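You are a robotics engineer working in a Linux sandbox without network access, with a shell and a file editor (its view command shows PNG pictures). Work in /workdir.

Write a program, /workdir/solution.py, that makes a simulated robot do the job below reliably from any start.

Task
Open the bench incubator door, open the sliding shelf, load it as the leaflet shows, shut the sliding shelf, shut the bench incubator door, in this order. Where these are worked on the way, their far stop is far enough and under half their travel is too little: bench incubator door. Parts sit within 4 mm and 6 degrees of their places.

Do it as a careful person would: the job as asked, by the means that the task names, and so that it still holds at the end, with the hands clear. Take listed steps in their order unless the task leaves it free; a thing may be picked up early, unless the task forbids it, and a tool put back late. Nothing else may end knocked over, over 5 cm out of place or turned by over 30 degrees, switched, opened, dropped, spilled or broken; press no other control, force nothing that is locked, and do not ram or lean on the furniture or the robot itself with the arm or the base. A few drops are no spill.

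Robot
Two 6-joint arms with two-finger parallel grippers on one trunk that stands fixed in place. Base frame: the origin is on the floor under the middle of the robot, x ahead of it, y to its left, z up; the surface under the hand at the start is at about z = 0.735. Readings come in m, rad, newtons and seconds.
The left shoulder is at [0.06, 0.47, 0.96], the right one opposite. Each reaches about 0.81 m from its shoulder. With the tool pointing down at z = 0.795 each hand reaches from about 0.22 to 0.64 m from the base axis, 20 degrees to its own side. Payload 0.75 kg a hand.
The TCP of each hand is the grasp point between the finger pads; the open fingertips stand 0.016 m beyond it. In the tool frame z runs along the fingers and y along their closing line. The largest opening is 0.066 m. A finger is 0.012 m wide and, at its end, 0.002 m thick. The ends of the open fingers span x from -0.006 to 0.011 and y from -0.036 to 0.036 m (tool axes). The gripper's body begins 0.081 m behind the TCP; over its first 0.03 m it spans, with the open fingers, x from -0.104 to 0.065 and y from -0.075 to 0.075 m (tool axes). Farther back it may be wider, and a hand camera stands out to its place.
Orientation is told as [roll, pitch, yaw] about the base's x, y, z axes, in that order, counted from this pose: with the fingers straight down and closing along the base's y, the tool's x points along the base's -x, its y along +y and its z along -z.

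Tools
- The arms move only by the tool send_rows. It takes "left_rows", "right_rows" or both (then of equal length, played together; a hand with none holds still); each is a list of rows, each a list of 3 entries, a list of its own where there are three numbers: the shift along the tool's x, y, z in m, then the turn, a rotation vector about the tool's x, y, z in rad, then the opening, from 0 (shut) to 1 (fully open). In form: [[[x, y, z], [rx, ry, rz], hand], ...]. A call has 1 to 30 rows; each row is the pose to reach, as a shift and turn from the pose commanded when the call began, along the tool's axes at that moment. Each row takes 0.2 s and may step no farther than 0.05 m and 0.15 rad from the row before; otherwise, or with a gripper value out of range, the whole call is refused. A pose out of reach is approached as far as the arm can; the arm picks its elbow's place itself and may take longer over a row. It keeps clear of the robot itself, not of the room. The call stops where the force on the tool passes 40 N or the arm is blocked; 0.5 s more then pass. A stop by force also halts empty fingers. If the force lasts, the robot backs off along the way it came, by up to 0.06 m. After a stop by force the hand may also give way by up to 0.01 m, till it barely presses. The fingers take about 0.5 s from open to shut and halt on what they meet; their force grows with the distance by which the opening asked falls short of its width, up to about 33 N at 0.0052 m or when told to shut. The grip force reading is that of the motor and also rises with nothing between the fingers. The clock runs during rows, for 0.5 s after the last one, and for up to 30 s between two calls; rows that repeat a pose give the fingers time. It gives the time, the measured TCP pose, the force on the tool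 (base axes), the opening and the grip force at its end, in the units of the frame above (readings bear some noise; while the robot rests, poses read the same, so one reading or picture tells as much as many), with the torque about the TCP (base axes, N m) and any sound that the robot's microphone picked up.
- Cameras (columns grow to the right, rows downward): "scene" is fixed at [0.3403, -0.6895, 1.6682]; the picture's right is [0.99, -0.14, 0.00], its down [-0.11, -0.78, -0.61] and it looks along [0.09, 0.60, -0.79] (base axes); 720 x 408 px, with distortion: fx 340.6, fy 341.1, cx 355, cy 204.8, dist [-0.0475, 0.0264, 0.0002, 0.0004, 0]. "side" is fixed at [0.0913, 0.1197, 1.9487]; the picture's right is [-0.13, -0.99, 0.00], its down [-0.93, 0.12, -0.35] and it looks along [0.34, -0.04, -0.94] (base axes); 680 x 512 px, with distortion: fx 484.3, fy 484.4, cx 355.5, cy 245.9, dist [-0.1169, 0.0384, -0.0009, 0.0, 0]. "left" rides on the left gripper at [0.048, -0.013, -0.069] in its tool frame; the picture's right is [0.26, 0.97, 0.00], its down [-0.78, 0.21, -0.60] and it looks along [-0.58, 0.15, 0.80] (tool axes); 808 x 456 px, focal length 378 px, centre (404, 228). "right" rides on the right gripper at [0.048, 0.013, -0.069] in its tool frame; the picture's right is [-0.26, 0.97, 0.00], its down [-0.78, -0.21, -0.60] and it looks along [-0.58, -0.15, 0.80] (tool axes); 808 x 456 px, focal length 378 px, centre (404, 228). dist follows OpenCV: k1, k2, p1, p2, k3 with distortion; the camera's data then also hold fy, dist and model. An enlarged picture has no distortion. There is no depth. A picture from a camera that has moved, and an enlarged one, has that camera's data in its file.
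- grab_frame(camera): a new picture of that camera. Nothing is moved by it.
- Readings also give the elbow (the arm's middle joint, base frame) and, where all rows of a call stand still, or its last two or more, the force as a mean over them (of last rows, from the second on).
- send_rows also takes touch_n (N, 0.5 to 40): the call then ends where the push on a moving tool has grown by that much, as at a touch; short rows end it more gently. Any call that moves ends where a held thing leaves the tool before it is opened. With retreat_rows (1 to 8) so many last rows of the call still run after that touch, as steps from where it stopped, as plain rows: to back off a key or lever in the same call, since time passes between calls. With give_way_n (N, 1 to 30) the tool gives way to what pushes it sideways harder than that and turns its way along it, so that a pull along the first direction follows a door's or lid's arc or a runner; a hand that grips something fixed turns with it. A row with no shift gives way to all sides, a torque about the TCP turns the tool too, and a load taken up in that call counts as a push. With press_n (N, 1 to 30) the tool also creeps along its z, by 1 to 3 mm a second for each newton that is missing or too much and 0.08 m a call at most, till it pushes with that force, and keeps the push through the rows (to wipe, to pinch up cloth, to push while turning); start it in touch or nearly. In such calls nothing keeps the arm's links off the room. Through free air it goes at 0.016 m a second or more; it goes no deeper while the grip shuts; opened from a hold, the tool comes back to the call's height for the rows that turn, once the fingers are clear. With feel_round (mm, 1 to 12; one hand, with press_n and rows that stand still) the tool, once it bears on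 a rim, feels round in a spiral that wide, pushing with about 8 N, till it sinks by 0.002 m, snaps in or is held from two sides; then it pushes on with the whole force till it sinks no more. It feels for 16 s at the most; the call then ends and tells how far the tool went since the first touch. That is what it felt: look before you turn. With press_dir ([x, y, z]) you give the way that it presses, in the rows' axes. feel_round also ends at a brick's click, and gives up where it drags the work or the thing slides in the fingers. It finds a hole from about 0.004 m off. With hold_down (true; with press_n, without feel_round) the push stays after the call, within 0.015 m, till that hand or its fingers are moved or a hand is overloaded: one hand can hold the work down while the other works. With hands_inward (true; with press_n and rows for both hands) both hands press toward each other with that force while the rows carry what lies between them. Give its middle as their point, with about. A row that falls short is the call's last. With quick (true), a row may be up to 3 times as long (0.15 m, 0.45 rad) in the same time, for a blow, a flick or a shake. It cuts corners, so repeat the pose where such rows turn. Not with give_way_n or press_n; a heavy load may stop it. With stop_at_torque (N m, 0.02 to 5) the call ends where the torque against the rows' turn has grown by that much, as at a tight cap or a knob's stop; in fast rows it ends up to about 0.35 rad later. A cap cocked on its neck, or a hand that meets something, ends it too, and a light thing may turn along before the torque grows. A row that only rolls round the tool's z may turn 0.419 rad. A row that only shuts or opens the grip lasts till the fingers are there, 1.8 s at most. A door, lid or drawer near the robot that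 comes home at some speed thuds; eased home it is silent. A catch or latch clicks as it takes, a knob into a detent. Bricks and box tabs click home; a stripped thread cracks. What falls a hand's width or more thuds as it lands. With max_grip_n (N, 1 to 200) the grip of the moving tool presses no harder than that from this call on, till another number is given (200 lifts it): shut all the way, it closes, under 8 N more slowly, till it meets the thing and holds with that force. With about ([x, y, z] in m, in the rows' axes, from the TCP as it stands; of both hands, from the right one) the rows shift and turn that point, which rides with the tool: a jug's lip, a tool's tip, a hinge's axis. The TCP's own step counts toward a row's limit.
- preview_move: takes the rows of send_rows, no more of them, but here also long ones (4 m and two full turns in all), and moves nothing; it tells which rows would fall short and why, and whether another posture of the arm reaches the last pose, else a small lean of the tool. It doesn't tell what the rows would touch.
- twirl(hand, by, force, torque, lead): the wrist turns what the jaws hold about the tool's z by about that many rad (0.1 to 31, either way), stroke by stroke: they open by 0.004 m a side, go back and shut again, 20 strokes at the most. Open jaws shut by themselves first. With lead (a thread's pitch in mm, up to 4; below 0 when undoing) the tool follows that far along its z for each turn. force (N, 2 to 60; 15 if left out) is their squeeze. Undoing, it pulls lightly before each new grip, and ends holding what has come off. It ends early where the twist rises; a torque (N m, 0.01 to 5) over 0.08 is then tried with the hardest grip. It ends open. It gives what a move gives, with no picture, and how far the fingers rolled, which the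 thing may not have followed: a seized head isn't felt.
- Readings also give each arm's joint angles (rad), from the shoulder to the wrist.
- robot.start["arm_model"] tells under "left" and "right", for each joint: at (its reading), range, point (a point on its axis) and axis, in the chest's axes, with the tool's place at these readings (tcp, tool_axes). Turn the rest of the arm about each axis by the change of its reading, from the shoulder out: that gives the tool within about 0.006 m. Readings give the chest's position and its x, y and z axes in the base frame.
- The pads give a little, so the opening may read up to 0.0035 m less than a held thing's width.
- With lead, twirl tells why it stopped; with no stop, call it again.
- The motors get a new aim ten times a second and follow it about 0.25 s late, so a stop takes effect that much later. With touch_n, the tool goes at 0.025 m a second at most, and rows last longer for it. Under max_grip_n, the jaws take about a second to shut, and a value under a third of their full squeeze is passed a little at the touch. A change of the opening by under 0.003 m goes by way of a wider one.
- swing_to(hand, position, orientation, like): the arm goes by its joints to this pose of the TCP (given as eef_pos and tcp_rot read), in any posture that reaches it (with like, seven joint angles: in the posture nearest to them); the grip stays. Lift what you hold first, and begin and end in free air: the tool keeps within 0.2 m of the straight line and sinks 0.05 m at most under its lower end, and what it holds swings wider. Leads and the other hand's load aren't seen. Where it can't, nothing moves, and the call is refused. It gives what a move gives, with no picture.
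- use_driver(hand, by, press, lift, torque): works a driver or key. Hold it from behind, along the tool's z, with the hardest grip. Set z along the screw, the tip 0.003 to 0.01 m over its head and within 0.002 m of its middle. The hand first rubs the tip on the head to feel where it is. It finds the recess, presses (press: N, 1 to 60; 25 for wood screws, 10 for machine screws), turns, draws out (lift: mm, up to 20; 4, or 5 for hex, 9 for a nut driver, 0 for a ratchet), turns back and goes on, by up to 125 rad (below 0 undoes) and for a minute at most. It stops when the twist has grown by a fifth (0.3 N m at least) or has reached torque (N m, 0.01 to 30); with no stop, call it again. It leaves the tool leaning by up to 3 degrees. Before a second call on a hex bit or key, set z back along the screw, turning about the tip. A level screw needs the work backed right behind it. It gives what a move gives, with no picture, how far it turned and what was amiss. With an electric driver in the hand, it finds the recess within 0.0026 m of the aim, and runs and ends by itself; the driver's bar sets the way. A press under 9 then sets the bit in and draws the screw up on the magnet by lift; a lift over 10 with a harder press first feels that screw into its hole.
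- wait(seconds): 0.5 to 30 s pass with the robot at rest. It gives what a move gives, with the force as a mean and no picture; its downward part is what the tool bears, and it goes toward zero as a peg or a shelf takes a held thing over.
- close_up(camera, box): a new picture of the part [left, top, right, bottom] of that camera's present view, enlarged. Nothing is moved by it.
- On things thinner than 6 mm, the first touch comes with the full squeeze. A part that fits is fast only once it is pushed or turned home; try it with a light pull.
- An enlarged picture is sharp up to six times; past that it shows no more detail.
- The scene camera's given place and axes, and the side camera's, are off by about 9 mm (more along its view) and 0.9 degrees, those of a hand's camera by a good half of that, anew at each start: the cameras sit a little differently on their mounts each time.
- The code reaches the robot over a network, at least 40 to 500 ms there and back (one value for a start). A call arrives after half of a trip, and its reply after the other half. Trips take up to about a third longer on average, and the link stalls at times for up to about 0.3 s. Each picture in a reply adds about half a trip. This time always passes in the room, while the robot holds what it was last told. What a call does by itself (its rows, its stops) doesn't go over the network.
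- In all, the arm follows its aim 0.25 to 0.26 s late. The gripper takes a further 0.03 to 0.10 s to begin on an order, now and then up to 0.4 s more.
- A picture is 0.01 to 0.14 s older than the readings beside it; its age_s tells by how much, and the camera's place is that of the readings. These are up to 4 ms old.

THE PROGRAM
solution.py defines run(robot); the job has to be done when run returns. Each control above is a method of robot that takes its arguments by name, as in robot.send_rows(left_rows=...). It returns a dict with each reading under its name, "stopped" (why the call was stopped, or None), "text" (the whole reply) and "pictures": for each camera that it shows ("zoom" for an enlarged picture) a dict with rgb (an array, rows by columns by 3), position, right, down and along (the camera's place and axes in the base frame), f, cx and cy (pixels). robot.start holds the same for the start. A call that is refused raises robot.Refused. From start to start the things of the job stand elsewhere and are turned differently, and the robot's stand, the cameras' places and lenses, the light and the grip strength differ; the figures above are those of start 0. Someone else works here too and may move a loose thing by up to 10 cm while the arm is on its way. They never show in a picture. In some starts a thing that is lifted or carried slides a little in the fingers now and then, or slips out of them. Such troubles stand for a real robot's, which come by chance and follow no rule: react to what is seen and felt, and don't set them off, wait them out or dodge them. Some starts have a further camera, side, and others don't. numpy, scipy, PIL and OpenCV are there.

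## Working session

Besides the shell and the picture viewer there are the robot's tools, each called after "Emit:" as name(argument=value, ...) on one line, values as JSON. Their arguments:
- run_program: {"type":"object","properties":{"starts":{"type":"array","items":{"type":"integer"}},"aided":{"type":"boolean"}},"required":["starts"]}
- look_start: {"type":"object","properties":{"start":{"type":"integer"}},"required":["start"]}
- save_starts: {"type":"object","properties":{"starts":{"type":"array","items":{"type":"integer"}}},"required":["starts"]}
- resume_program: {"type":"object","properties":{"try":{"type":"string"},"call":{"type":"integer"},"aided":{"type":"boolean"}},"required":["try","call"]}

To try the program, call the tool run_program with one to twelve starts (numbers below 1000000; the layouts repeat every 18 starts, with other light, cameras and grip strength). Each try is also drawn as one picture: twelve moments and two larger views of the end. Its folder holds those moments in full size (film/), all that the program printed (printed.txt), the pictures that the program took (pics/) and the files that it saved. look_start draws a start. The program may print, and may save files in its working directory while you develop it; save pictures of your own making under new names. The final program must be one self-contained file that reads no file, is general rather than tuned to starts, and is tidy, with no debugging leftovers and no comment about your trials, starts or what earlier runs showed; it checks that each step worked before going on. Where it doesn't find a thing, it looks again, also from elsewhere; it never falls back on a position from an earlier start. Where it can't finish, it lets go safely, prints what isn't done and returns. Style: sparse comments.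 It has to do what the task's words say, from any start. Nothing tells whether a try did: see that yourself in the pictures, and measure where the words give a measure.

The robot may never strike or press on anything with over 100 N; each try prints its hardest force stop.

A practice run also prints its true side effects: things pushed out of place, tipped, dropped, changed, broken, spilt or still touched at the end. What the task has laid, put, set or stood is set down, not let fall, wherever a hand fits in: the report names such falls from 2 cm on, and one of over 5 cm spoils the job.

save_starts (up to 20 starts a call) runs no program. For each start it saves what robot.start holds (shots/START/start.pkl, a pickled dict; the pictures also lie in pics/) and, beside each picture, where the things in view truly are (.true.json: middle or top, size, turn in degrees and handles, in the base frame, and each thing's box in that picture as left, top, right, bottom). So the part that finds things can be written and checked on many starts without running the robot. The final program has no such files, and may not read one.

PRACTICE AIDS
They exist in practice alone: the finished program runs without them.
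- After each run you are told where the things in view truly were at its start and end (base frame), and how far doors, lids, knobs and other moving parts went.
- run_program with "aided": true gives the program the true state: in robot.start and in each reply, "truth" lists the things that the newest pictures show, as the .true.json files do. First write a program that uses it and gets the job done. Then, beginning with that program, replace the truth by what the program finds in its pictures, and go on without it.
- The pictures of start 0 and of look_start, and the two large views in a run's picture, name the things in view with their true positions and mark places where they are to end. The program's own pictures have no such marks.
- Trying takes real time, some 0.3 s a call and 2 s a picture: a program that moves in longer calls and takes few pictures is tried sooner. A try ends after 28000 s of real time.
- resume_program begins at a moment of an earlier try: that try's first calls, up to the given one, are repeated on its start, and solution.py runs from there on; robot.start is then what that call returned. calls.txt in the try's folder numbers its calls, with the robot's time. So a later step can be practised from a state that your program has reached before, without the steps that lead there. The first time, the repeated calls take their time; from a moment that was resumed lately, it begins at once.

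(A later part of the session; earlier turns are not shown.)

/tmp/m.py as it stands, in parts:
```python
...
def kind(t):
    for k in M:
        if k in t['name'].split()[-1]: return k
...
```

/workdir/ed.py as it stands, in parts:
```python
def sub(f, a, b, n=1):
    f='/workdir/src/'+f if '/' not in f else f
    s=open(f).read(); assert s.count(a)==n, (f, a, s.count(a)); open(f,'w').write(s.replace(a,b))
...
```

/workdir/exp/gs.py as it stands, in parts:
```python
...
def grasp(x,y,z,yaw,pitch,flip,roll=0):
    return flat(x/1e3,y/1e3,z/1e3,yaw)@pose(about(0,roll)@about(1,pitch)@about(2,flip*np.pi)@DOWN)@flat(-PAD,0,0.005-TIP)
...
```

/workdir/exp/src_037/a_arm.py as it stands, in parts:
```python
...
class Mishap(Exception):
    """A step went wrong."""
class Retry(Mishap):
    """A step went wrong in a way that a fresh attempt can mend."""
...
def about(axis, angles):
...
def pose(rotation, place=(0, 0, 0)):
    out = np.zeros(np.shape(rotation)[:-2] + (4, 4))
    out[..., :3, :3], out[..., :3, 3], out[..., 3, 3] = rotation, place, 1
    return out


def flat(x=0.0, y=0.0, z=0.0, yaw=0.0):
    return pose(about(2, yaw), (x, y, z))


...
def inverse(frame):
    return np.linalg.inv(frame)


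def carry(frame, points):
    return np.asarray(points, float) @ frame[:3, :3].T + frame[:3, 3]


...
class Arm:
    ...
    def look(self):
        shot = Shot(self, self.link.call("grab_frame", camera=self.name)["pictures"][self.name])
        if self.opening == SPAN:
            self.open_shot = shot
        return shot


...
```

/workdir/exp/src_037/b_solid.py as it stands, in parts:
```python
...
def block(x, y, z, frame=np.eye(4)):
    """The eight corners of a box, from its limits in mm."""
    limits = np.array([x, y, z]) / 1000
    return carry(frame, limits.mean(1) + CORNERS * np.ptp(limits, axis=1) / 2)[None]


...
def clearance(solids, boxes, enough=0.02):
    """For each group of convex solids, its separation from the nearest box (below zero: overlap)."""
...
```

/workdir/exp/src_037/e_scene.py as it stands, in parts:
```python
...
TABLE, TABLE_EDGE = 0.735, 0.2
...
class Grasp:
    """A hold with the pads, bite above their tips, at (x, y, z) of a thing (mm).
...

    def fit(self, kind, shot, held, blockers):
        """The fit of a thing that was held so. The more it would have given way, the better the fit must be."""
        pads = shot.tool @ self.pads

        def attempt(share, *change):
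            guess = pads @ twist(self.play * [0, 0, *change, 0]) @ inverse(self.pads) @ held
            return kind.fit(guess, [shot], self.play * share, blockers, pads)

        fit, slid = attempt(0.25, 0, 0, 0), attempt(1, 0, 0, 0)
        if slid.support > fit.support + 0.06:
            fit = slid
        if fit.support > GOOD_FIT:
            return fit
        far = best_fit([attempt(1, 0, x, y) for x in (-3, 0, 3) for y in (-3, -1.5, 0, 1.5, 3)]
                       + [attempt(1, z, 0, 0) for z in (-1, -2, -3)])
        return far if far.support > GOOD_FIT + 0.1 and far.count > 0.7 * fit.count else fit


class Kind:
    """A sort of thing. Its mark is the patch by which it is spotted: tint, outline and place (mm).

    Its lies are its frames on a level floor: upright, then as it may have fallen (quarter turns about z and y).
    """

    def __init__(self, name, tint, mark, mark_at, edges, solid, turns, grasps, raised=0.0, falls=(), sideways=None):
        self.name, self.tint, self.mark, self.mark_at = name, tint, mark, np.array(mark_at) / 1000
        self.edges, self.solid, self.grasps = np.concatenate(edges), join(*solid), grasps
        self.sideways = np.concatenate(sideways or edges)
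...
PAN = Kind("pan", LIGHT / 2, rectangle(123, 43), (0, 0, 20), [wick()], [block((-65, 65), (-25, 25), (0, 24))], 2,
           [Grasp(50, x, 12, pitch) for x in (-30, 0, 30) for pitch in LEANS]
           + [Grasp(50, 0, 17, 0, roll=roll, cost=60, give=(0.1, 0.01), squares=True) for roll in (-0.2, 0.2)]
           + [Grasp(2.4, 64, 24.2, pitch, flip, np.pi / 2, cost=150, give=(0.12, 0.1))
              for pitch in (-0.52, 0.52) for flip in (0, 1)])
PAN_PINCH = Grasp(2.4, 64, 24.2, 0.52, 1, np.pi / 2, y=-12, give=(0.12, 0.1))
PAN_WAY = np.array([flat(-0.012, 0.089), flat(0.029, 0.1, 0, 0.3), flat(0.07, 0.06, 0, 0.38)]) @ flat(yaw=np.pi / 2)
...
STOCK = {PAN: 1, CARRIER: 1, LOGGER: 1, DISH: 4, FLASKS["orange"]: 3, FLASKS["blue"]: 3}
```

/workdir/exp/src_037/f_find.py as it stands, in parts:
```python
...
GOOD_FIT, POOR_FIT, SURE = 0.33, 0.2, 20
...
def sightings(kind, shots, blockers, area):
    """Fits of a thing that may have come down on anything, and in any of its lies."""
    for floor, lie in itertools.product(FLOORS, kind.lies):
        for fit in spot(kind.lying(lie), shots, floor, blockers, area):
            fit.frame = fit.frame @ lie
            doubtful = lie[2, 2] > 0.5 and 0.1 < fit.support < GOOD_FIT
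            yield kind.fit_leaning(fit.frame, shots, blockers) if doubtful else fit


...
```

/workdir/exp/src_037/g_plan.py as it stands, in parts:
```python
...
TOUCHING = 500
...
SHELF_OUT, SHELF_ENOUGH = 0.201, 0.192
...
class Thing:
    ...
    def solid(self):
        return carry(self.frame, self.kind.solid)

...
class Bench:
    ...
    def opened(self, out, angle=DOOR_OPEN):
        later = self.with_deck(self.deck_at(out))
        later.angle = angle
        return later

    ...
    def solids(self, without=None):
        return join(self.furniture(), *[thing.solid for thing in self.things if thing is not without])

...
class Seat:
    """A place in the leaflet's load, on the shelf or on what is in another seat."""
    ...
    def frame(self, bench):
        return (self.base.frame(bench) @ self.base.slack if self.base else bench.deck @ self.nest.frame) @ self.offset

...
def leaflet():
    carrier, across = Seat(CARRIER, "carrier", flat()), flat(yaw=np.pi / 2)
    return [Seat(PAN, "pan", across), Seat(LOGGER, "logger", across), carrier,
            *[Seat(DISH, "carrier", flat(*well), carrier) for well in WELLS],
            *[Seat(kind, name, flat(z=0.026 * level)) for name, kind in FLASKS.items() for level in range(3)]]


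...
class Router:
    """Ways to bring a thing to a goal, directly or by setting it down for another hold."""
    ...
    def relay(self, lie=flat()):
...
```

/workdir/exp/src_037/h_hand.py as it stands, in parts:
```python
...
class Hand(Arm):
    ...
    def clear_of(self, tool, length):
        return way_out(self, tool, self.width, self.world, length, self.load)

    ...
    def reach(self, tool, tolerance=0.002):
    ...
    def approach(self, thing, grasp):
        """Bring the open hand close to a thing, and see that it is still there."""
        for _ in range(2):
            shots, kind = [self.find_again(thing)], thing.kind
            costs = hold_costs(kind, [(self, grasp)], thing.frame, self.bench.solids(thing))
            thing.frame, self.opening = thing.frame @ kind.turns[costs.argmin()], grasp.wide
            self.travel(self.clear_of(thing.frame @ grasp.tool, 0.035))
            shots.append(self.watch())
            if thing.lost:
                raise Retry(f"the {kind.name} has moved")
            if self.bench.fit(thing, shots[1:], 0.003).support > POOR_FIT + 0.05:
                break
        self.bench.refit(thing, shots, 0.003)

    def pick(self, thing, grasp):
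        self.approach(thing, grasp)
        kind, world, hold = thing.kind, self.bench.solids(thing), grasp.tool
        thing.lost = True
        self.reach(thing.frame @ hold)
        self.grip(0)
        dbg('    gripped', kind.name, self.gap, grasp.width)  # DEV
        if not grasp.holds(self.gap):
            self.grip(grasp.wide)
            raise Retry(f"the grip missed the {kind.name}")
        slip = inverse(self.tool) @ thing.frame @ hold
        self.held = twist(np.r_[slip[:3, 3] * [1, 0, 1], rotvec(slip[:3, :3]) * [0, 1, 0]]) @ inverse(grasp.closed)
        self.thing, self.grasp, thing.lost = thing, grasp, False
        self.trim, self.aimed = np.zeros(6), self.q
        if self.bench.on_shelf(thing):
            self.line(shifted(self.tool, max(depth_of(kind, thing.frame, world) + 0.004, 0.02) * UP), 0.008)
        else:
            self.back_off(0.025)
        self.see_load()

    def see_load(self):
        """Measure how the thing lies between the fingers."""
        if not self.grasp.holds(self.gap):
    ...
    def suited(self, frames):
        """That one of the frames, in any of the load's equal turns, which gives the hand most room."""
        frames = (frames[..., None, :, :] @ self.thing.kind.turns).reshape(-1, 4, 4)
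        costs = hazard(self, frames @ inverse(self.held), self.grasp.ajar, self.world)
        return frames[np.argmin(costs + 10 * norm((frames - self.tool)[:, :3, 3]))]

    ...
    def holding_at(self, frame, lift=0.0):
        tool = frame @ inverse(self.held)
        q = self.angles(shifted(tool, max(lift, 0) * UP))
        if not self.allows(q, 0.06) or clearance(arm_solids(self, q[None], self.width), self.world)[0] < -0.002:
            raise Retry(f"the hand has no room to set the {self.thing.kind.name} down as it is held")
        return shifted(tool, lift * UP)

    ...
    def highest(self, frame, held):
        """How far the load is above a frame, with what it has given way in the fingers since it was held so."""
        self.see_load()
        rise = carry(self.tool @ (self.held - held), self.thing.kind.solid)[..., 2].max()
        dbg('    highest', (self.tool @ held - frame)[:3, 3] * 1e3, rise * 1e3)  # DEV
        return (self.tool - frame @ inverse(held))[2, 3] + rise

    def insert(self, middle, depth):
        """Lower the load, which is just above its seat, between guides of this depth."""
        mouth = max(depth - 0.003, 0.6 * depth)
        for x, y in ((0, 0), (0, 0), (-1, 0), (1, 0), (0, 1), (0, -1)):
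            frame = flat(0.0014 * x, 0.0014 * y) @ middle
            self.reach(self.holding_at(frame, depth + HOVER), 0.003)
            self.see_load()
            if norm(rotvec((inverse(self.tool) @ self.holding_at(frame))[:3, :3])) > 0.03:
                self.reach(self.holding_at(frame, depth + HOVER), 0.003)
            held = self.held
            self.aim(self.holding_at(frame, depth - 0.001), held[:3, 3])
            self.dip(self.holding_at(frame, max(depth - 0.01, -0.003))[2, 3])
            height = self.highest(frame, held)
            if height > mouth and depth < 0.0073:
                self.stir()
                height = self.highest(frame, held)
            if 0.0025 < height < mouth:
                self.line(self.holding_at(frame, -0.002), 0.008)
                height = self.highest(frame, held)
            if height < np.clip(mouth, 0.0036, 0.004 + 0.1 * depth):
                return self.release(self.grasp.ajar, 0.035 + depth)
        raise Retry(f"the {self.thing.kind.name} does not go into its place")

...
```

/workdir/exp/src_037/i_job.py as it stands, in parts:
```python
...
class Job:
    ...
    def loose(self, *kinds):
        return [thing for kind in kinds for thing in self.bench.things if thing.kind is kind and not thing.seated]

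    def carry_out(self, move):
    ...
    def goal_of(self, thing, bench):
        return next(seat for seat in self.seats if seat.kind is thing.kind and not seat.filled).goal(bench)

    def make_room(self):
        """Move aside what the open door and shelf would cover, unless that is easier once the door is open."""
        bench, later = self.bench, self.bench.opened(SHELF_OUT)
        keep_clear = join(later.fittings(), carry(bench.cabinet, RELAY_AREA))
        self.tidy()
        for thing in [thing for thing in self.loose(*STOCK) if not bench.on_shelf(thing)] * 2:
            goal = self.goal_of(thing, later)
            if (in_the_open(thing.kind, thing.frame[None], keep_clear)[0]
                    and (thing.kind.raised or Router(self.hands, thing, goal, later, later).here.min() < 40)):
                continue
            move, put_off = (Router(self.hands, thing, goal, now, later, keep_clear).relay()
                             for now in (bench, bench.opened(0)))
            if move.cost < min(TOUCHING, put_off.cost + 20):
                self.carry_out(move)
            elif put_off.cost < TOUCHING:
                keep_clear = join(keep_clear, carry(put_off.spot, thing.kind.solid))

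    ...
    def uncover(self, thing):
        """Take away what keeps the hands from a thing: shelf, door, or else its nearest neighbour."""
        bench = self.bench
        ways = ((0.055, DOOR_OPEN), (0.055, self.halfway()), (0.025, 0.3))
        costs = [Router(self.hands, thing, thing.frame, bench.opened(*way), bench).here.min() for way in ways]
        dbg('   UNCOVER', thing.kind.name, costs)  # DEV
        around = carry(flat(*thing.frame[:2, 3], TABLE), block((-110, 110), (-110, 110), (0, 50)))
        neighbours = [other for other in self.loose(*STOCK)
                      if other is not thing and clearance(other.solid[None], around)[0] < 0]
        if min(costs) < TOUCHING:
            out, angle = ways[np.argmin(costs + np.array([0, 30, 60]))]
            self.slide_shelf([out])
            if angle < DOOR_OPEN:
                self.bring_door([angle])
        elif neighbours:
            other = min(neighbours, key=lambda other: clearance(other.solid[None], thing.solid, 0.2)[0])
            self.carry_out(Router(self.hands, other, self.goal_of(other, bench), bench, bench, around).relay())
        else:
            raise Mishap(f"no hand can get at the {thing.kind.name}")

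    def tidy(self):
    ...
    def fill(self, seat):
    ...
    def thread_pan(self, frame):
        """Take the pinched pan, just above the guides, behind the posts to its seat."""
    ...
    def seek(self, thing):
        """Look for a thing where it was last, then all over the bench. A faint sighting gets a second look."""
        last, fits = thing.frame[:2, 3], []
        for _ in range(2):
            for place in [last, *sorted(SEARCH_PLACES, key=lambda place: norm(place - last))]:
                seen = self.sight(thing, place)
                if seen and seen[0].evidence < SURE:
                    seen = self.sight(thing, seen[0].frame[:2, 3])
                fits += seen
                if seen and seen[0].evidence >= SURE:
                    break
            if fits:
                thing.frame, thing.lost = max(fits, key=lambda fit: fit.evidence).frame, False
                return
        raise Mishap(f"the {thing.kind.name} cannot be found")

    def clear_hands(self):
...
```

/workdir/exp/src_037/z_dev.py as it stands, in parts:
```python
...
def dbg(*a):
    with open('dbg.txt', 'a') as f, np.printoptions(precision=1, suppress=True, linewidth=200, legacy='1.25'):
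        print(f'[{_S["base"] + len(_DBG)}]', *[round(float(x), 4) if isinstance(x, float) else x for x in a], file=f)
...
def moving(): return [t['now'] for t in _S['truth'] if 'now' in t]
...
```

```bash
cd /workdir && python3 - <<'E'
from ed import *
sub('e_scene.py', '''    def fit(self, kind, shot, held, blockers):
''', '''    def kept(self, tool, pivot):
        return tool

    def on(self, frame):
        tool = frame @ self.tool
        return self.kept(tool, (tool @ self.pads)[:3, 3])

    def height(self, solid, tool, held, before, frame):
        """How far a thing is above a frame, with what it has given way in the fingers since before."""
        return (tool - frame @ inverse(before))[2, 3] + carry(tool @ (held - before), solid)[..., 2].max()

    def fit(self, kind, shot, held, blockers):
''')
sub('e_scene.py', '''class Kind:
''', '''class Pinch(Grasp):
    """A weak hold in tight room: the hand keeps its pitch, however the thing swings."""

    def kept(self, tool, pivot):
        swing = np.arctan2(tool[2, 0], -tool[2, 2]) - np.arctan2(self.tool[2, 0], -self.tool[2, 2])
        line = pose(tool[:3, :3], pivot)
        return line @ pose(about(1, -swing)) @ inverse(line) @ tool

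    def height(self, solid, tool, held, before, frame):
        return carry(tool @ held - frame, solid)[..., 2].max()


class Kind:
''')
sub('e_scene.py', 'PAN_PINCH = Grasp(', 'PAN_PINCH = Pinch(')
sub('h_hand.py', 'self.clear_of(thing.frame @ grasp.tool, 0.035)', 'self.clear_of(grasp.on(thing.frame), 0.035)')
sub('h_hand.py', '''        kind, world, hold = thing.kind, self.bench.solids(thing), grasp.tool
''', '''        kind, world = thing.kind, self.bench.solids(thing)
''')
sub('h_hand.py', 'self.reach(thing.frame @ hold)', 'self.reach(grasp.on(thing.frame))')
sub('h_hand.py', 'thing.frame @ hold\n', 'thing.frame @ grasp.tool\n')
sub('h_hand.py', '''        tool = frame @ inverse(self.held)
        q =''', '''        tool = self.grasp.kept(frame @ inverse(self.held), frame[:3, 3])
        q =''')
sub('h_hand.py', '''        """How far the load is above a frame, with what it has given way in the fingers since it was held so."""
        self.see_load()
        rise = carry(self.tool @ (self.held - held), self.thing.kind.solid)[..., 2].max()
        dbg('    highest', (self.tool @ held - frame)[:3, 3] * 1e3, rise * 1e3)  # DEV
        return (self.tool - frame @ inverse(held))[2, 3] + rise
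''', '''        self.see_load()
        dbg('    highest', (self.tool @ self.held - frame)[:3, 3] * 1e3, carry(self.tool @ self.held - frame, self.thing.kind.solid)[0, :4, 2] * 1e3, 1e3 * self.grasp.height(self.thing.kind.solid, self.tool, self.held, held, frame), self.force, moving())  # DEV
        return self.grasp.height(self.thing.kind.solid, self.tool, self.held, held, frame)
''')
sub('h_hand.py', 'depth < 0.0073', 'depth < 0.008')
sub('f_find.py', '0.1 < fit.support < GOOD_FIT\n', '0.1 < fit.support < GOOD_FIT + 0.15\n')
sub('i_job.py', '''        around = carry(flat(*thing.frame[:2, 3], TABLE), block((-110, 110), (-110, 110), (0, 50)))
        neighbours = [other for other in self.loose(*STOCK)
                      if other is not thing and clearance(other.solid[None], around)[0] < 0]
        if min(costs)''', '''        if min(costs)''')
sub('i_job.py', '''        elif neighbours:
            other = min(neighbours, key=lambda other: clearance(other.solid[None], thing.solid, 0.2)[0])
            self.carry_out(Router(self.hands, other, self.goal_of(other, bench), bench, bench, around).relay())
        else:
            raise Mishap(f"no hand can get at the {thing.kind.name}")
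''', '''        elif not self.move_neighbour(thing):
            raise Mishap(f"no hand can get at the {thing.kind.name}")

    def move_neighbour(self, thing):
        """Take the nearest loose thing well away from this one. Tells whether there was any."""
        bench = self.bench
        around = carry(flat(*thing.frame[:2, 3], TABLE), block((-110, 110), (-110, 110), (0, 50)))
        neighbours = [other for other in self.loose(*STOCK)
                      if other is not thing and not other.lost and clearance(other.solid[None], around)[0] < 0]
        for other in sorted(neighbours, key=lambda other: clearance(other.solid[None], thing.solid, 0.2)[0]):
            move = Router(self.hands, other, self.goal_of(other, bench), bench, bench, around).relay()
            if move.cost < TOUCHING:
                self.carry_out(move)
                return True
        return False
''')
sub('i_job.py', '''        """Look for a thing where it was last, then all over the bench. A faint sighting gets a second look."""
''', '''        """Look for a thing where it was last, then all over the bench. A faint sighting gets a second look.

        One that does not show may be wedged between others, so these are moved away.
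        """
''')
sub('i_job.py', '''                return
        raise Mishap(f"the {thing.kind.name} cannot be found")''', '''                return
            thing.frame = flat(*last, TABLE)
            if self.move_neighbour(thing):
                return
        raise Mishap(f"the {thing.kind.name} cannot be found")''')
E
grep -n "Nest(64.2" src/e_scene.py; python3 mont.py v/b301.png 2 0.8 $(ls runs/038_start301/pics/*_left.png | awk -F/ '{split($4,a,"_"); if (a[1]+0>=171 && a[1]+0<=182) print}' | head -4)
```

```text
22:NESTS = {"pan": Nest(64.2, -52.6, 53, 133, 16, 7.5, -LIGHT), "logger": Nest(74.5, 89, 33, 53, 10, 7, -LIGHT),
```

View /workdir/v/b301.png

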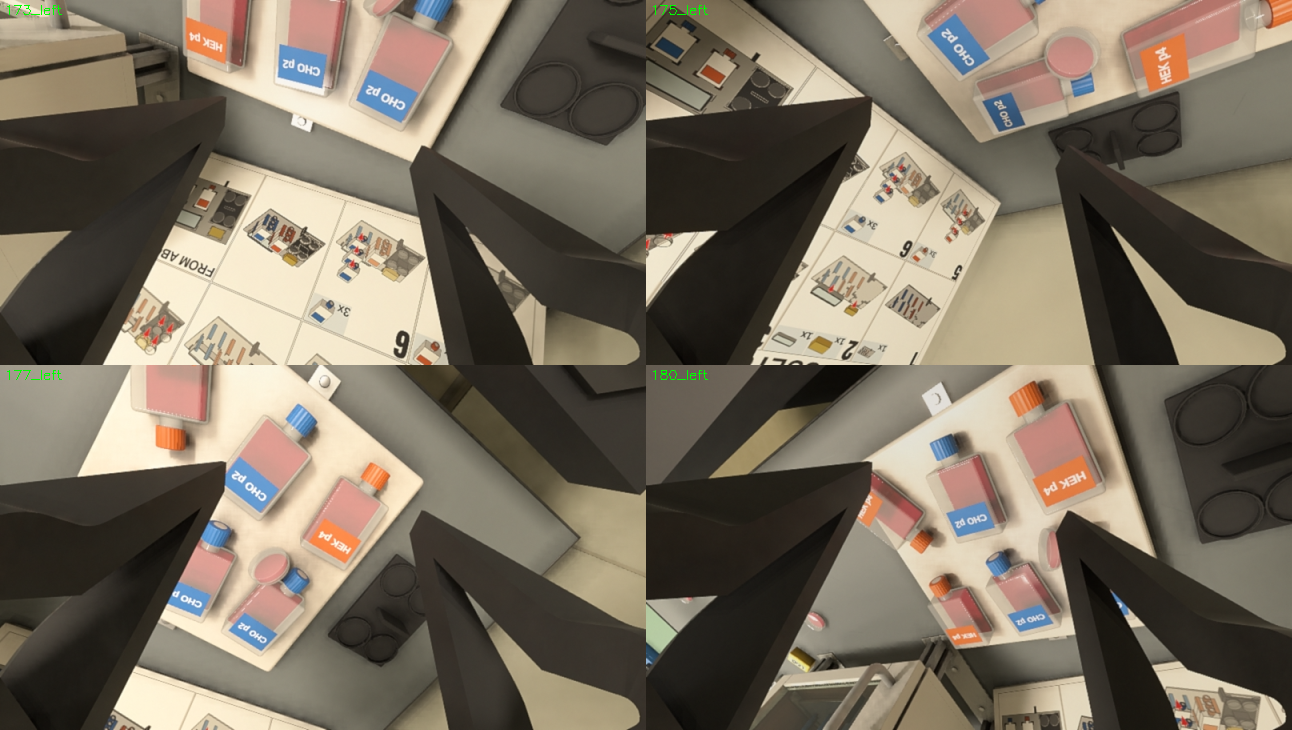

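```bash
cd /workdir && python3 - <<'E'
from ed import *
sub('i_job.py', '''        bench = self.bench
        around = carry(''', '''        bench, later = self.bench, self.bench.opened(SHELF_OUT)
        around = carry(''')
sub('i_job.py', '''            move = Router(self.hands, other, self.goal_of(other, bench), bench, bench, around).relay()
''', '''            move = Router(self.hands, other, self.goal_of(other, later), bench, later, around).relay()
''')
sub('g_plan.py', 'Seat(PAN, "pan", across)', 'Seat(PAN, "pan", flat(-0.0006) @ across)')
E
cat > exp/x3.py <<'E'


LAST_STEP = 6
def experiment(job, steps):
    n = int(os.getcwd().split('start')[-1]); seat = job.seats[0]; state = {}
    def trial(angle, size, drop):
        bias = size * np.cos(angle * np.pi / 4), size * np.sin(angle * np.pi / 4)
        def step():
            if not state.get((bias, drop)):
                state[bias, drop] = True
                pan = next(t for t in job.bench.things if t.kind is PAN)
                pan.seated = seat.filled = False
                job.left.pick(pan, PAN_PINCH)
                frame = flat(*bias) @ job.left.suited(seat.frame(job.bench))
                job.thread_pan(frame)
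                if drop: raise Retry('forced')
                job.left.insert(frame, seat.depth)
            job.fill(seat)
        return (f'trial {np.round(np.array(bias) * 1e3, 1)} {drop}', step)
    return steps + [trial(n, 0.0027, False), trial(n + 3, 0.0027, False), trial(2 * n + n // 4, 0.0045, True)]
E
./mk.sh exp/x3.py
```

```text
(no output)
```

Emit:
run_program(starts=[301,305,222,14,218,400,403,404], aided=true)

```text
start 301: the program ran to its end; ended at 1169 s after 510 calls; force stops 0; side effects: bi door is still touched; picture: runs/039_start301/film.png
truly, at the start (base frame, m): bench incubator door middle [0.498, 0.061, 0.871], turned to 0.0 degrees (shut 0.0, open 150.0); sliding shelf middle [0.628, 0.047, 0.824], slid to 0.0 (shut 0.0, open 0.235); orange-capped flask middle [0.32, 0.452, 0.772], turned -86.0 degrees; blue-capped flask middle [0.322, 0.369, 0.772], turned -95.0 degrees; orange-capped flask middle [0.32, 0.279, 0.772], turned 116.0 degrees; blue-capped flask middle [0.441, 0.446, 0.772], turned -94.0 degrees; blue-capped flask middle [0.443, 0.371, 0.772], turned -84.0 degrees; orange-capped flask middle [0.451, 0.285, 0.772], turned -90.0 degrees; dish carrier middle [0.349, 0.145, 0.752], turned -174.0 degrees; small culture dish middle [0.433, -0.029, 0.741], turned 11.0 degrees; small culture dish middle [0.29, -0.37, 0.741], turned -44.0 degrees; small culture dish middle [0.434, -0.229, 0.741], turned 31.0 degrees; small culture dish middle [0.466, 0.044, 0.741], turned 8.0 degrees; wick pan middle [0.595, -0.354, 0.747], turned -71.0 degrees; temperature logger middle [0.511, -0.157, 0.745], turned -151.0 degrees
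truly, at the end (base frame, m): bench incubator door middle [0.326, -0.095, 0.871], turned to 79.5 degrees (shut 0.0, open 150.0); sliding shelf middle [0.435, 0.047, 0.824], slid to 0.1934 (shut 0.0, open 0.235); deck of the sliding shelf top [0.439, 0.05, 0.823], turned -90.0 degrees; orange-capped flask middle [0.32, 0.452, 0.772], turned -86.0 degrees; blue-capped flask middle [0.322, 0.369, 0.772], turned -95.0 degrees; orange-capped flask middle [0.32, 0.279, 0.772], turned 116.0 degrees; blue-capped flask middle [0.441, 0.446, 0.772], turned -94.0 degrees; blue-capped flask middle [0.443, 0.371, 0.772], turned -84.0 degrees; orange-capped flask middle [0.451, 0.285, 0.772], turned -90.0 degrees; dish carrier middle [0.391, 0.576, 0.752], turned -90.0 degrees; small culture dish middle [0.292, 0.628, 0.741], turned 176.0 degrees; small culture dish middle [0.29, -0.37, 0.741], turned -44.0 degrees; small culture dish middle [0.434, -0.229, 0.741], turned 31.0 degrees; small culture dish middle [0.292, 0.551, 0.741], turned -169.0 degrees; wick pan middle [0.499, -0.003, 0.835], turned -90.0 degrees; temperature logger middle [0.511, -0.157, 0.745], turned -151.0 degrees
truly, parts that move: bench incubator door turns from 0 (shut) to 150 (open) degrees: 0 at the start, 0 to 79.9 on the way, 79.5 at the end; sliding shelf slides from 0 (shut) to 235 (open) mm: 0 at the start, 0 to 199.7 on the way, 193.4 at the end; light switch rocker turns from -7 (shut) to 7 (open) degrees: 7 at the start, 7 to 7 on the way, 7 at the end

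start 305: the program ran to its end; ended at 998 s after 505 calls; force stops 0; side effects: bi door is still touched; picture: runs/039_start305/film.png
truly, at the start (base frame, m): bench incubator door middle [0.498, 0.061, 0.871], turned to 0.0 degrees (shut 0.0, open 150.0); sliding shelf middle [0.628, 0.047, 0.824], slid to 0.0 (shut 0.0, open 0.235); orange-capped flask middle [0.338, 0.448, 0.772], turned -90.0 degrees; blue-capped flask middle [0.31, 0.367, 0.772], turned 94.0 degrees; orange-capped flask middle [0.323, 0.285, 0.772], turned -88.0 degrees; blue-capped flask middle [0.451, 0.456, 0.772], turned -92.0 degrees; blue-capped flask middle [0.451, 0.375, 0.772], turned -93.0 degrees; orange-capped flask middle [0.442, 0.304, 0.772], turned -86.0 degrees; dish carrier middle [0.414, -0.124, 0.752], turned -111.0 degrees; small culture dish middle [0.36, 0.1, 0.741], turned 8.0 degrees; small culture dish middle [0.516, -0.258, 0.741], turned -76.0 degrees; small culture dish middle [0.441, -0.247, 0.741], turned -126.0 degrees; small culture dish middle [0.353, 0.014, 0.741], turned -44.0 degrees; wick pan middle [0.468, 0.029, 0.747], turned 124.0 degrees; temperature logger middle [0.394, -0.323, 0.745], turned 8.0 degrees
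truly, at the end (base frame, m): bench incubator door middle [0.326, -0.095, 0.871], turned to 79.6 degrees (shut 0.0, open 150.0); sliding shelf middle [0.434, 0.047, 0.824], slid to 0.194 (shut 0.0, open 0.235); deck of the sliding shelf top [0.438, 0.05, 0.823], turned -90.0 degrees; orange-capped flask middle [0.338, 0.448, 0.772], turned -90.0 degrees; blue-capped flask middle [0.31, 0.367, 0.772], turned 94.0 degrees; orange-capped flask middle [0.323, 0.285, 0.772], turned -88.0 degrees; blue-capped flask middle [0.451, 0.456, 0.772], turned -92.0 degrees; blue-capped flask middle [0.451, 0.375, 0.772], turned -93.0 degrees; orange-capped flask middle [0.442, 0.304, 0.772], turned -86.0 degrees; dish carrier middle [0.338, -0.226, 0.752], turned 90.0 degrees; small culture dish middle [0.34, 0.551, 0.741], turned 112.0 degrees; small culture dish middle [0.516, -0.258, 0.741], turned -76.0 degrees; small culture dish middle [0.441, -0.247, 0.741], turned -126.0 degrees; small culture dish middle [0.479, 0.576, 0.741], turned -72.0 degrees; wick pan middle [0.497, -0.002, 0.835], turned -90.0 degrees; temperature logger middle [0.394, -0.323, 0.745], turned 8.0 degrees
truly, parts that move: bench incubator door turns from 0 (shut) to 150 (open) degrees: 0 at the start, 0 to 79.8 on the way, 79.6 at the end; sliding shelf slides from 0 (shut) to 235 (open) mm: 0 at the start, 0 to 198.5 on the way, 194 at the end; light switch rocker turns from -7 (shut) to 7 (open) degrees: 7 at the start, 7 to 7 on the way, 7 at the end

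start 222: the program ran to its end; ended at 1078 s after 474 calls; force stops 0; side effects: bi door is still touched; picture: runs/039_start222/film.png
truly, at the start (base frame, m): bench incubator door middle [0.498, 0.061, 0.871], turned to 0.0 degrees (shut 0.0, open 150.0); sliding shelf middle [0.628, 0.047, 0.824], slid to 0.0 (shut 0.0, open 0.235); orange-capped flask middle [0.327, 0.449, 0.772], turned -93.0 degrees; blue-capped flask middle [0.323, 0.371, 0.772], turned -94.0 degrees; orange-capped flask middle [0.304, 0.294, 0.772], turned -102.0 degrees; blue-capped flask middle [0.446, 0.452, 0.772], turned -93.0 degrees; blue-capped flask middle [0.451, 0.369, 0.772], turned -86.0 degrees; orange-capped flask middle [0.48, 0.296, 0.772], turned -95.0 degrees; dish carrier middle [0.463, 0.065, 0.752], turned -71.0 degrees; small culture dish middle [0.368, -0.074, 0.741], turned -3.0 degrees; small culture dish middle [0.541, -0.282, 0.741], turned 65.0 degrees; small culture dish middle [0.594, -0.17, 0.741], turned -50.0 degrees; small culture dish middle [0.298, -0.4, 0.741], turned -136.0 degrees; wick pan middle [0.459, -0.166, 0.747], turned -171.0 degrees; temperature logger middle [0.363, -0.307, 0.745], turned -48.0 degrees
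truly, at the end (base frame, m): bench incubator door middle [0.326, -0.096, 0.871], turned to 79.8 degrees (shut 0.0, open 150.0); sliding shelf middle [0.429, 0.047, 0.824], slid to 0.1989 (shut 0.0, open 0.235); deck of the sliding shelf top [0.433, 0.05, 0.823], turned -90.0 degrees; orange-capped flask middle [0.327, 0.449, 0.772], turned -93.0 degrees; blue-capped flask middle [0.323, 0.371, 0.772], turned -94.0 degrees; orange-capped flask middle [0.304, 0.294, 0.772], turned -102.0 degrees; blue-capped flask middle [0.446, 0.452, 0.772], turned -93.0 degrees; blue-capped flask middle [0.451, 0.369, 0.772], turned -86.0 degrees; orange-capped flask middle [0.48, 0.296, 0.772], turned -95.0 degrees; dish carrier middle [0.417, 0.575, 0.752], turned 90.0 degrees; small culture dish middle [0.317, 0.553, 0.741], turned -93.0 degrees; small culture dish middle [0.541, -0.282, 0.741], turned 65.0 degrees; small culture dish middle [0.594, -0.17, 0.741], turned -50.0 degrees; small culture dish middle [0.298, -0.4, 0.741], turned -136.0 degrees; wick pan middle [0.492, -0.001, 0.835], turned -90.0 degrees; temperature logger middle [0.363, -0.307, 0.745], turned -48.0 degrees
truly, parts that move: bench incubator door turns from 0 (shut) to 150 (open) degrees: 0 at the start, 0 to 79.9 on the way, 79.8 at the end; sliding shelf slides from 0 (shut) to 235 (open) mm: 0 at the start, 0 to 199.8 on the way, 198.9 at the end; light switch rocker turns from -7 (shut) to 7 (open) degrees: 7 at the start, 7 to 7 on the way, 7 at the end

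start 14: the program ran to its end; ended at 989 s after 424 calls; force stops 0; side effects: bi door is still touched; picture: runs/039_start14/film.png
truly, at the start (base frame, m): bench incubator door middle [0.498, 0.011, 0.871], turned to 0.0 degrees (shut 0.0, open 150.0); sliding shelf middle [0.628, -0.003, 0.824], slid to 0.0 (shut 0.0, open 0.235); orange-capped flask middle [0.337, 0.395, 0.772], turned -89.0 degrees; blue-capped flask middle [0.342, 0.319, 0.772], turned -97.0 degrees; orange-capped flask middle [0.34, 0.243, 0.772], turned -93.0 degrees; blue-capped flask middle [0.452, 0.405, 0.772], turned -92.0 degrees; blue-capped flask middle [0.486, 0.317, 0.772], turned 99.0 degrees; orange-capped flask middle [0.451, 0.235, 0.772], turned -90.0 degrees; dish carrier middle [0.324, -0.188, 0.752], turned -137.0 degrees; small culture dish middle [0.623, -0.252, 0.741], turned 62.0 degrees; small culture dish middle [0.34, -0.339, 0.741], turned -34.0 degrees; small culture dish middle [0.271, -0.481, 0.741], turned -34.0 degrees; small culture dish middle [0.478, -0.244, 0.741], turned -107.0 degrees; wick pan middle [0.323, 0.064, 0.747], turned 164.0 degrees; temperature logger middle [0.457, -0.166, 0.745], turned -82.0 degrees
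truly, at the end (base frame, m): bench incubator door middle [0.326, -0.144, 0.871], turned to 79.3 degrees (shut 0.0, open 150.0); sliding shelf middle [0.438, -0.003, 0.824], slid to 0.1905 (shut 0.0, open 0.235); deck of the sliding shelf top [0.442, 0.0, 0.823], turned -90.0 degrees; orange-capped flask middle [0.337, 0.395, 0.772], turned -89.0 degrees; blue-capped flask middle [0.342, 0.319, 0.772], turned -97.0 degrees; orange-capped flask middle [0.34, 0.243, 0.772], turned -93.0 degrees; blue-capped flask middle [0.452, 0.405, 0.772], turned -92.0 degrees; blue-capped flask middle [0.486, 0.317, 0.772], turned 99.0 degrees; orange-capped flask middle [0.451, 0.235, 0.772], turned -90.0 degrees; dish carrier middle [0.437, -0.326, 0.752], turned -90.0 degrees; small culture dish middle [0.623, -0.252, 0.741], turned 62.0 degrees; small culture dish middle [0.34, -0.339, 0.741], turned -34.0 degrees; small culture dish middle [0.271, -0.481, 0.741], turned -34.0 degrees; small culture dish middle [0.478, -0.244, 0.741], turned -107.0 degrees; wick pan middle [0.502, -0.053, 0.835], turned 90.0 degrees; temperature logger middle [0.398, -0.25, 0.745], turned -180.0 degrees
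truly, parts that move: bench incubator door turns from 0 (shut) to 150 (open) degrees: 0 at the start, 0 to 79.4 on the way, 79.3 at the end; sliding shelf slides from 0 (shut) to 235 (open) mm: 0 at the start, 0 to 192.5 on the way, 190.5 at the end; light switch rocker turns from -7 (shut) to 7 (open) degrees: 7 at the start, 7 to 7 on the way, 7 at the end

start 218: the program ran to its end; ended at 1508 s after 657 calls; force stops 0; side effects: bi door is still touched; picture: runs/039_start218/film.png
truly, at the start (base frame, m): bench incubator door middle [0.498, 0.011, 0.871], turned to 0.0 degrees (shut 0.0, open 150.0); sliding shelf middle [0.628, -0.003, 0.824], slid to 0.0 (shut 0.0, open 0.235); orange-capped flask middle [0.327, 0.399, 0.772], turned -82.0 degrees; blue-capped flask middle [0.339, 0.316, 0.772], turned -88.0 degrees; orange-capped flask middle [0.324, 0.235, 0.772], turned -88.0 degrees; blue-capped flask middle [0.452, 0.393, 0.772], turned -93.0 degrees; blue-capped flask middle [0.452, 0.319, 0.772], turned -86.0 degrees; orange-capped flask middle [0.443, 0.248, 0.772], turned -88.0 degrees; dish carrier middle [0.288, -0.091, 0.752], turned -100.0 degrees; small culture dish middle [0.402, -0.231, 0.741], turned 145.0 degrees; small culture dish middle [0.334, -0.505, 0.741], turned 159.0 degrees; small culture dish middle [0.28, -0.198, 0.741], turned 67.0 degrees; small culture dish middle [0.456, -0.346, 0.741], turned 34.0 degrees; wick pan middle [0.371, 0.046, 0.747], turned 82.0 degrees; temperature logger middle [0.56, -0.271, 0.745], turned 107.0 degrees
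truly, at the end (base frame, m): bench incubator door middle [0.327, -0.144, 0.871], turned to 79.2 degrees (shut 0.0, open 150.0); sliding shelf middle [0.439, -0.003, 0.824], slid to 0.1894 (shut 0.0, open 0.235); deck of the sliding shelf top [0.443, 0.0, 0.823], turned -90.0 degrees; orange-capped flask middle [0.327, 0.399, 0.772], turned -82.0 degrees; blue-capped flask middle [0.339, 0.316, 0.772], turned -88.0 degrees; orange-capped flask middle [0.324, 0.235, 0.772], turned -88.0 degrees; blue-capped flask middle [0.452, 0.393, 0.772], turned -93.0 degrees; blue-capped flask middle [0.452, 0.319, 0.772], turned -86.0 degrees; orange-capped flask middle [0.443, 0.248, 0.772], turned -88.0 degrees; dish carrier middle [0.277, 0.551, 0.752], turned 157.0 degrees; small culture dish middle [0.402, -0.231, 0.741], turned 145.0 degrees; small culture dish middle [0.334, -0.505, 0.741], turned 159.0 degrees; small culture dish middle [0.332, -0.227, 0.741], turned 51.0 degrees; small culture dish middle [0.456, -0.346, 0.741], turned 34.0 degrees; wick pan middle [0.502, -0.053, 0.835], turned 90.0 degrees; temperature logger middle [0.56, -0.271, 0.745], turned 107.0 degrees
truly, parts that move: bench incubator door turns from 0 (shut) to 150 (open) degrees: 0 at the start, 0 to 79.5 on the way, 79.2 at the end; sliding shelf slides from 0 (shut) to 235 (open) mm: 0 at the start, 0 to 194.2 on the way, 189.4 at the end

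start 400: the program ran to its end; ended at 1675 s after 698 calls; force stops 0; side effects: bi door is still touched; picture: runs/039_start400/film.png
truly, at the start (base frame, m): bench incubator door middle [0.498, 0.061, 0.871], turned to 0.0 degrees (shut 0.0, open 150.0); sliding shelf middle [0.628, 0.047, 0.824], slid to 0.0 (shut 0.0, open 0.235); orange-capped flask middle [0.328, 0.451, 0.772], turned -90.0 degrees; blue-capped flask middle [0.324, 0.371, 0.772], turned -94.0 degrees; orange-capped flask middle [0.324, 0.285, 0.772], turned -88.0 degrees; blue-capped flask middle [0.452, 0.455, 0.772], turned -92.0 degrees; blue-capped flask middle [0.45, 0.372, 0.772], turned 99.0 degrees; orange-capped flask middle [0.449, 0.295, 0.772], turned -93.0 degrees; dish carrier middle [0.505, -0.228, 0.752], turned 42.0 degrees; small culture dish middle [0.352, -0.025, 0.741], turned -68.0 degrees; small culture dish middle [0.411, -0.348, 0.741], turned -27.0 degrees; small culture dish middle [0.288, -0.282, 0.741], turned -40.0 degrees; small culture dish middle [0.486, -0.395, 0.741], turned 15.0 degrees; wick pan middle [0.383, 0.086, 0.747], turned -58.0 degrees; temperature logger middle [0.329, -0.396, 0.745], turned -68.0 degrees
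truly, at the end (base frame, m): bench incubator door middle [0.326, -0.094, 0.871], turned to 79.4 degrees (shut 0.0, open 150.0); sliding shelf middle [0.438, 0.047, 0.824], slid to 0.1897 (shut 0.0, open 0.235); deck of the sliding shelf top [0.442, 0.05, 0.823], turned -90.0 degrees; orange-capped flask middle [0.328, 0.451, 0.772], turned -90.0 degrees; blue-capped flask middle [0.324, 0.371, 0.772], turned -94.0 degrees; orange-capped flask middle [0.324, 0.285, 0.772], turned -88.0 degrees; blue-capped flask middle [0.452, 0.455, 0.772], turned -92.0 degrees; blue-capped flask middle [0.45, 0.372, 0.772], turned 99.0 degrees; orange-capped flask middle [0.449, 0.295, 0.772], turned -93.0 degrees; dish carrier middle [0.505, -0.228, 0.752], turned 42.0 degrees; small culture dish middle [0.412, 0.625, 0.741], turned 141.0 degrees; small culture dish middle [0.411, -0.348, 0.741], turned -27.0 degrees; small culture dish middle [0.288, -0.282, 0.741], turned -40.0 degrees; small culture dish middle [0.486, -0.395, 0.741], turned 15.0 degrees; wick pan middle [0.501, -0.001, 0.835], turned -90.0 degrees; temperature logger middle [0.329, -0.396, 0.745], turned -68.0 degrees
truly, parts that move: bench incubator door turns from 0 (shut) to 150 (open) degrees: 0 at the start, 0 to 79.7 on the way, 79.4 at the end; sliding shelf slides from 0 (shut) to 235 (open) mm: 0 at the start, 0 to 197 on the way, 189.7 at the end; light switch rocker turns from -7 (shut) to 7 (open) degrees: 7 at the start, 7 to 7 on the way, 7 at the end

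start 403: the program ran to its end; ended at 978 s after 463 calls; force stops 0; side effects: bi door is still touched; picture: runs/039_start403/film.png
truly, at the start (base frame, m): bench incubator door middle [0.498, 0.061, 0.871], turned to 0.0 degrees (shut 0.0, open 150.0); sliding shelf middle [0.628, 0.047, 0.824], slid to 0.0 (shut 0.0, open 0.235); orange-capped flask middle [0.349, 0.449, 0.772], turned -90.0 degrees; blue-capped flask middle [0.324, 0.364, 0.772], turned -88.0 degrees; orange-capped flask middle [0.331, 0.29, 0.772], turned -86.0 degrees; blue-capped flask middle [0.461, 0.465, 0.772], turned 173.0 degrees; blue-capped flask middle [0.455, 0.355, 0.772], turned -89.0 degrees; orange-capped flask middle [0.451, 0.285, 0.772], turned -90.0 degrees; dish carrier middle [0.284, -0.169, 0.752], turned -160.0 degrees; small culture dish middle [0.433, -0.466, 0.741], turned 166.0 degrees; small culture dish middle [0.26, -0.382, 0.741], turned 90.0 degrees; small culture dish middle [0.368, -0.356, 0.741], turned -48.0 degrees; small culture dish middle [0.48, -0.142, 0.741], turned 168.0 degrees; wick pan middle [0.453, -0.247, 0.747], turned 170.0 degrees; temperature logger middle [0.41, -0.103, 0.745], turned 150.0 degrees
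truly, at the end (base frame, m): bench incubator door middle [0.326, -0.095, 0.871], turned to 79.5 degrees (shut 0.0, open 150.0); sliding shelf middle [0.434, 0.047, 0.824], slid to 0.1939 (shut 0.0, open 0.235); deck of the sliding shelf top [0.438, 0.05, 0.823], turned -90.0 degrees; orange-capped flask middle [0.349, 0.449, 0.772], turned -90.0 degrees; blue-capped flask middle [0.324, 0.364, 0.772], turned -88.0 degrees; orange-capped flask middle [0.331, 0.29, 0.772], turned -86.0 degrees; blue-capped flask middle [0.461, 0.465, 0.772], turned 173.0 degrees; blue-capped flask middle [0.455, 0.355, 0.772], turned -89.0 degrees; orange-capped flask middle [0.451, 0.285, 0.772], turned -90.0 degrees; dish carrier middle [0.475, -0.352, 0.752], turned 90.0 degrees; small culture dish middle [0.433, -0.466, 0.741], turned 166.0 degrees; small culture dish middle [0.26, -0.382, 0.741], turned 90.0 degrees; small culture dish middle [0.368, -0.356, 0.741], turned -48.0 degrees; small culture dish middle [0.553, -0.207, 0.741], turned 151.0 degrees; wick pan middle [0.498, -0.002, 0.835], turned 90.0 degrees; temperature logger middle [0.398, 0.625, 0.745], turned -113.0 degrees
truly, parts that move: bench incubator door turns from 0 (shut) to 150 (open) degrees: 0 at the start, 0 to 79.7 on the way, 79.5 at the end; sliding shelf slides from 0 (shut) to 235 (open) mm: 0 at the start, 0 to 197.1 on the way, 193.9 at the end; light switch rocker turns from -7 (shut) to 7 (open) degrees: 7 at the start, 7 to 7 on the way, 7 at the end

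start 404: the program ran to its end; ended at 2417 s after 1115 calls; force stops 0; side effects: bi door is still touched; picture: runs/039_start404/film.png
truly, at the start (base frame, m): bench incubator door middle [0.498, 0.011, 0.871], turned to 0.0 degrees (shut 0.0, open 150.0); sliding shelf middle [0.628, -0.003, 0.824], slid to 0.0 (shut 0.0, open 0.235); orange-capped flask middle [0.324, 0.404, 0.772], turned -87.0 degrees; blue-capped flask middle [0.325, 0.307, 0.772], turned -92.0 degrees; orange-capped flask middle [0.324, 0.235, 0.772], turned -88.0 degrees; blue-capped flask middle [0.438, 0.394, 0.772], turned -92.0 degrees; blue-capped flask middle [0.44, 0.314, 0.772], turned -79.0 degrees; orange-capped flask middle [0.446, 0.225, 0.772], turned -94.0 degrees; dish carrier middle [0.289, -0.263, 0.752], turned -77.0 degrees; small culture dish middle [0.384, 0.036, 0.741], turned -61.0 degrees; small culture dish middle [0.277, -0.493, 0.741], turned -117.0 degrees; small culture dish middle [0.315, -0.049, 0.741], turned 170.0 degrees; small culture dish middle [0.314, -0.125, 0.741], turned 1.0 degrees; wick pan middle [0.481, -0.319, 0.747], turned -162.0 degrees; temperature logger middle [0.47, -0.22, 0.745], turned 161.0 degrees
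truly, at the end (base frame, m): bench incubator door middle [0.326, -0.145, 0.871], turned to 79.4 degrees (shut 0.0, open 150.0); sliding shelf middle [0.436, -0.003, 0.824], slid to 0.1924 (shut 0.0, open 0.235); deck of the sliding shelf top [0.44, 0.0, 0.823], turned -90.0 degrees; orange-capped flask middle [0.324, 0.404, 0.772], turned -87.0 degrees; blue-capped flask middle [0.325, 0.307, 0.772], turned -92.0 degrees; orange-capped flask middle [0.324, 0.235, 0.772], turned -88.0 degrees; blue-capped flask middle [0.438, 0.394, 0.772], turned -92.0 degrees; blue-capped flask middle [0.44, 0.314, 0.772], turned -79.0 degrees; orange-capped flask middle [0.446, 0.225, 0.772], turned -94.0 degrees; dish carrier middle [0.289, -0.263, 0.752], turned -77.0 degrees; small culture dish middle [0.417, 0.5, 0.741], turned -93.0 degrees; small culture dish middle [0.277, -0.493, 0.741], turned -117.0 degrees; small culture dish middle [0.359, 0.501, 0.741], turned 34.0 degrees; small culture dish middle [0.44, 0.552, 0.741], turned 136.0 degrees; wick pan middle [0.497, -0.051, 0.839], turned -90.0 degrees; temperature logger middle [0.47, -0.22, 0.745], turned 161.0 degrees
truly, parts that move: bench incubator door turns from 0 (shut) to 150 (open) degrees: 0 at the start, 0 to 79.5 on the way, 79.4 at the end; sliding shelf slides from 0 (shut) to 235 (open) mm: 0 at the start, 0 to 194 on the way, 192.4 at the end; light switch rocker turns from -7 (shut) to 7 (open) degrees: 7 at the start, 7 to 7 on the way, 7 at the end
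Stopped while trial [-3.2 -3.2] True: no free way for the left arm. Not done: trial [-3.2 -3.2] True
```

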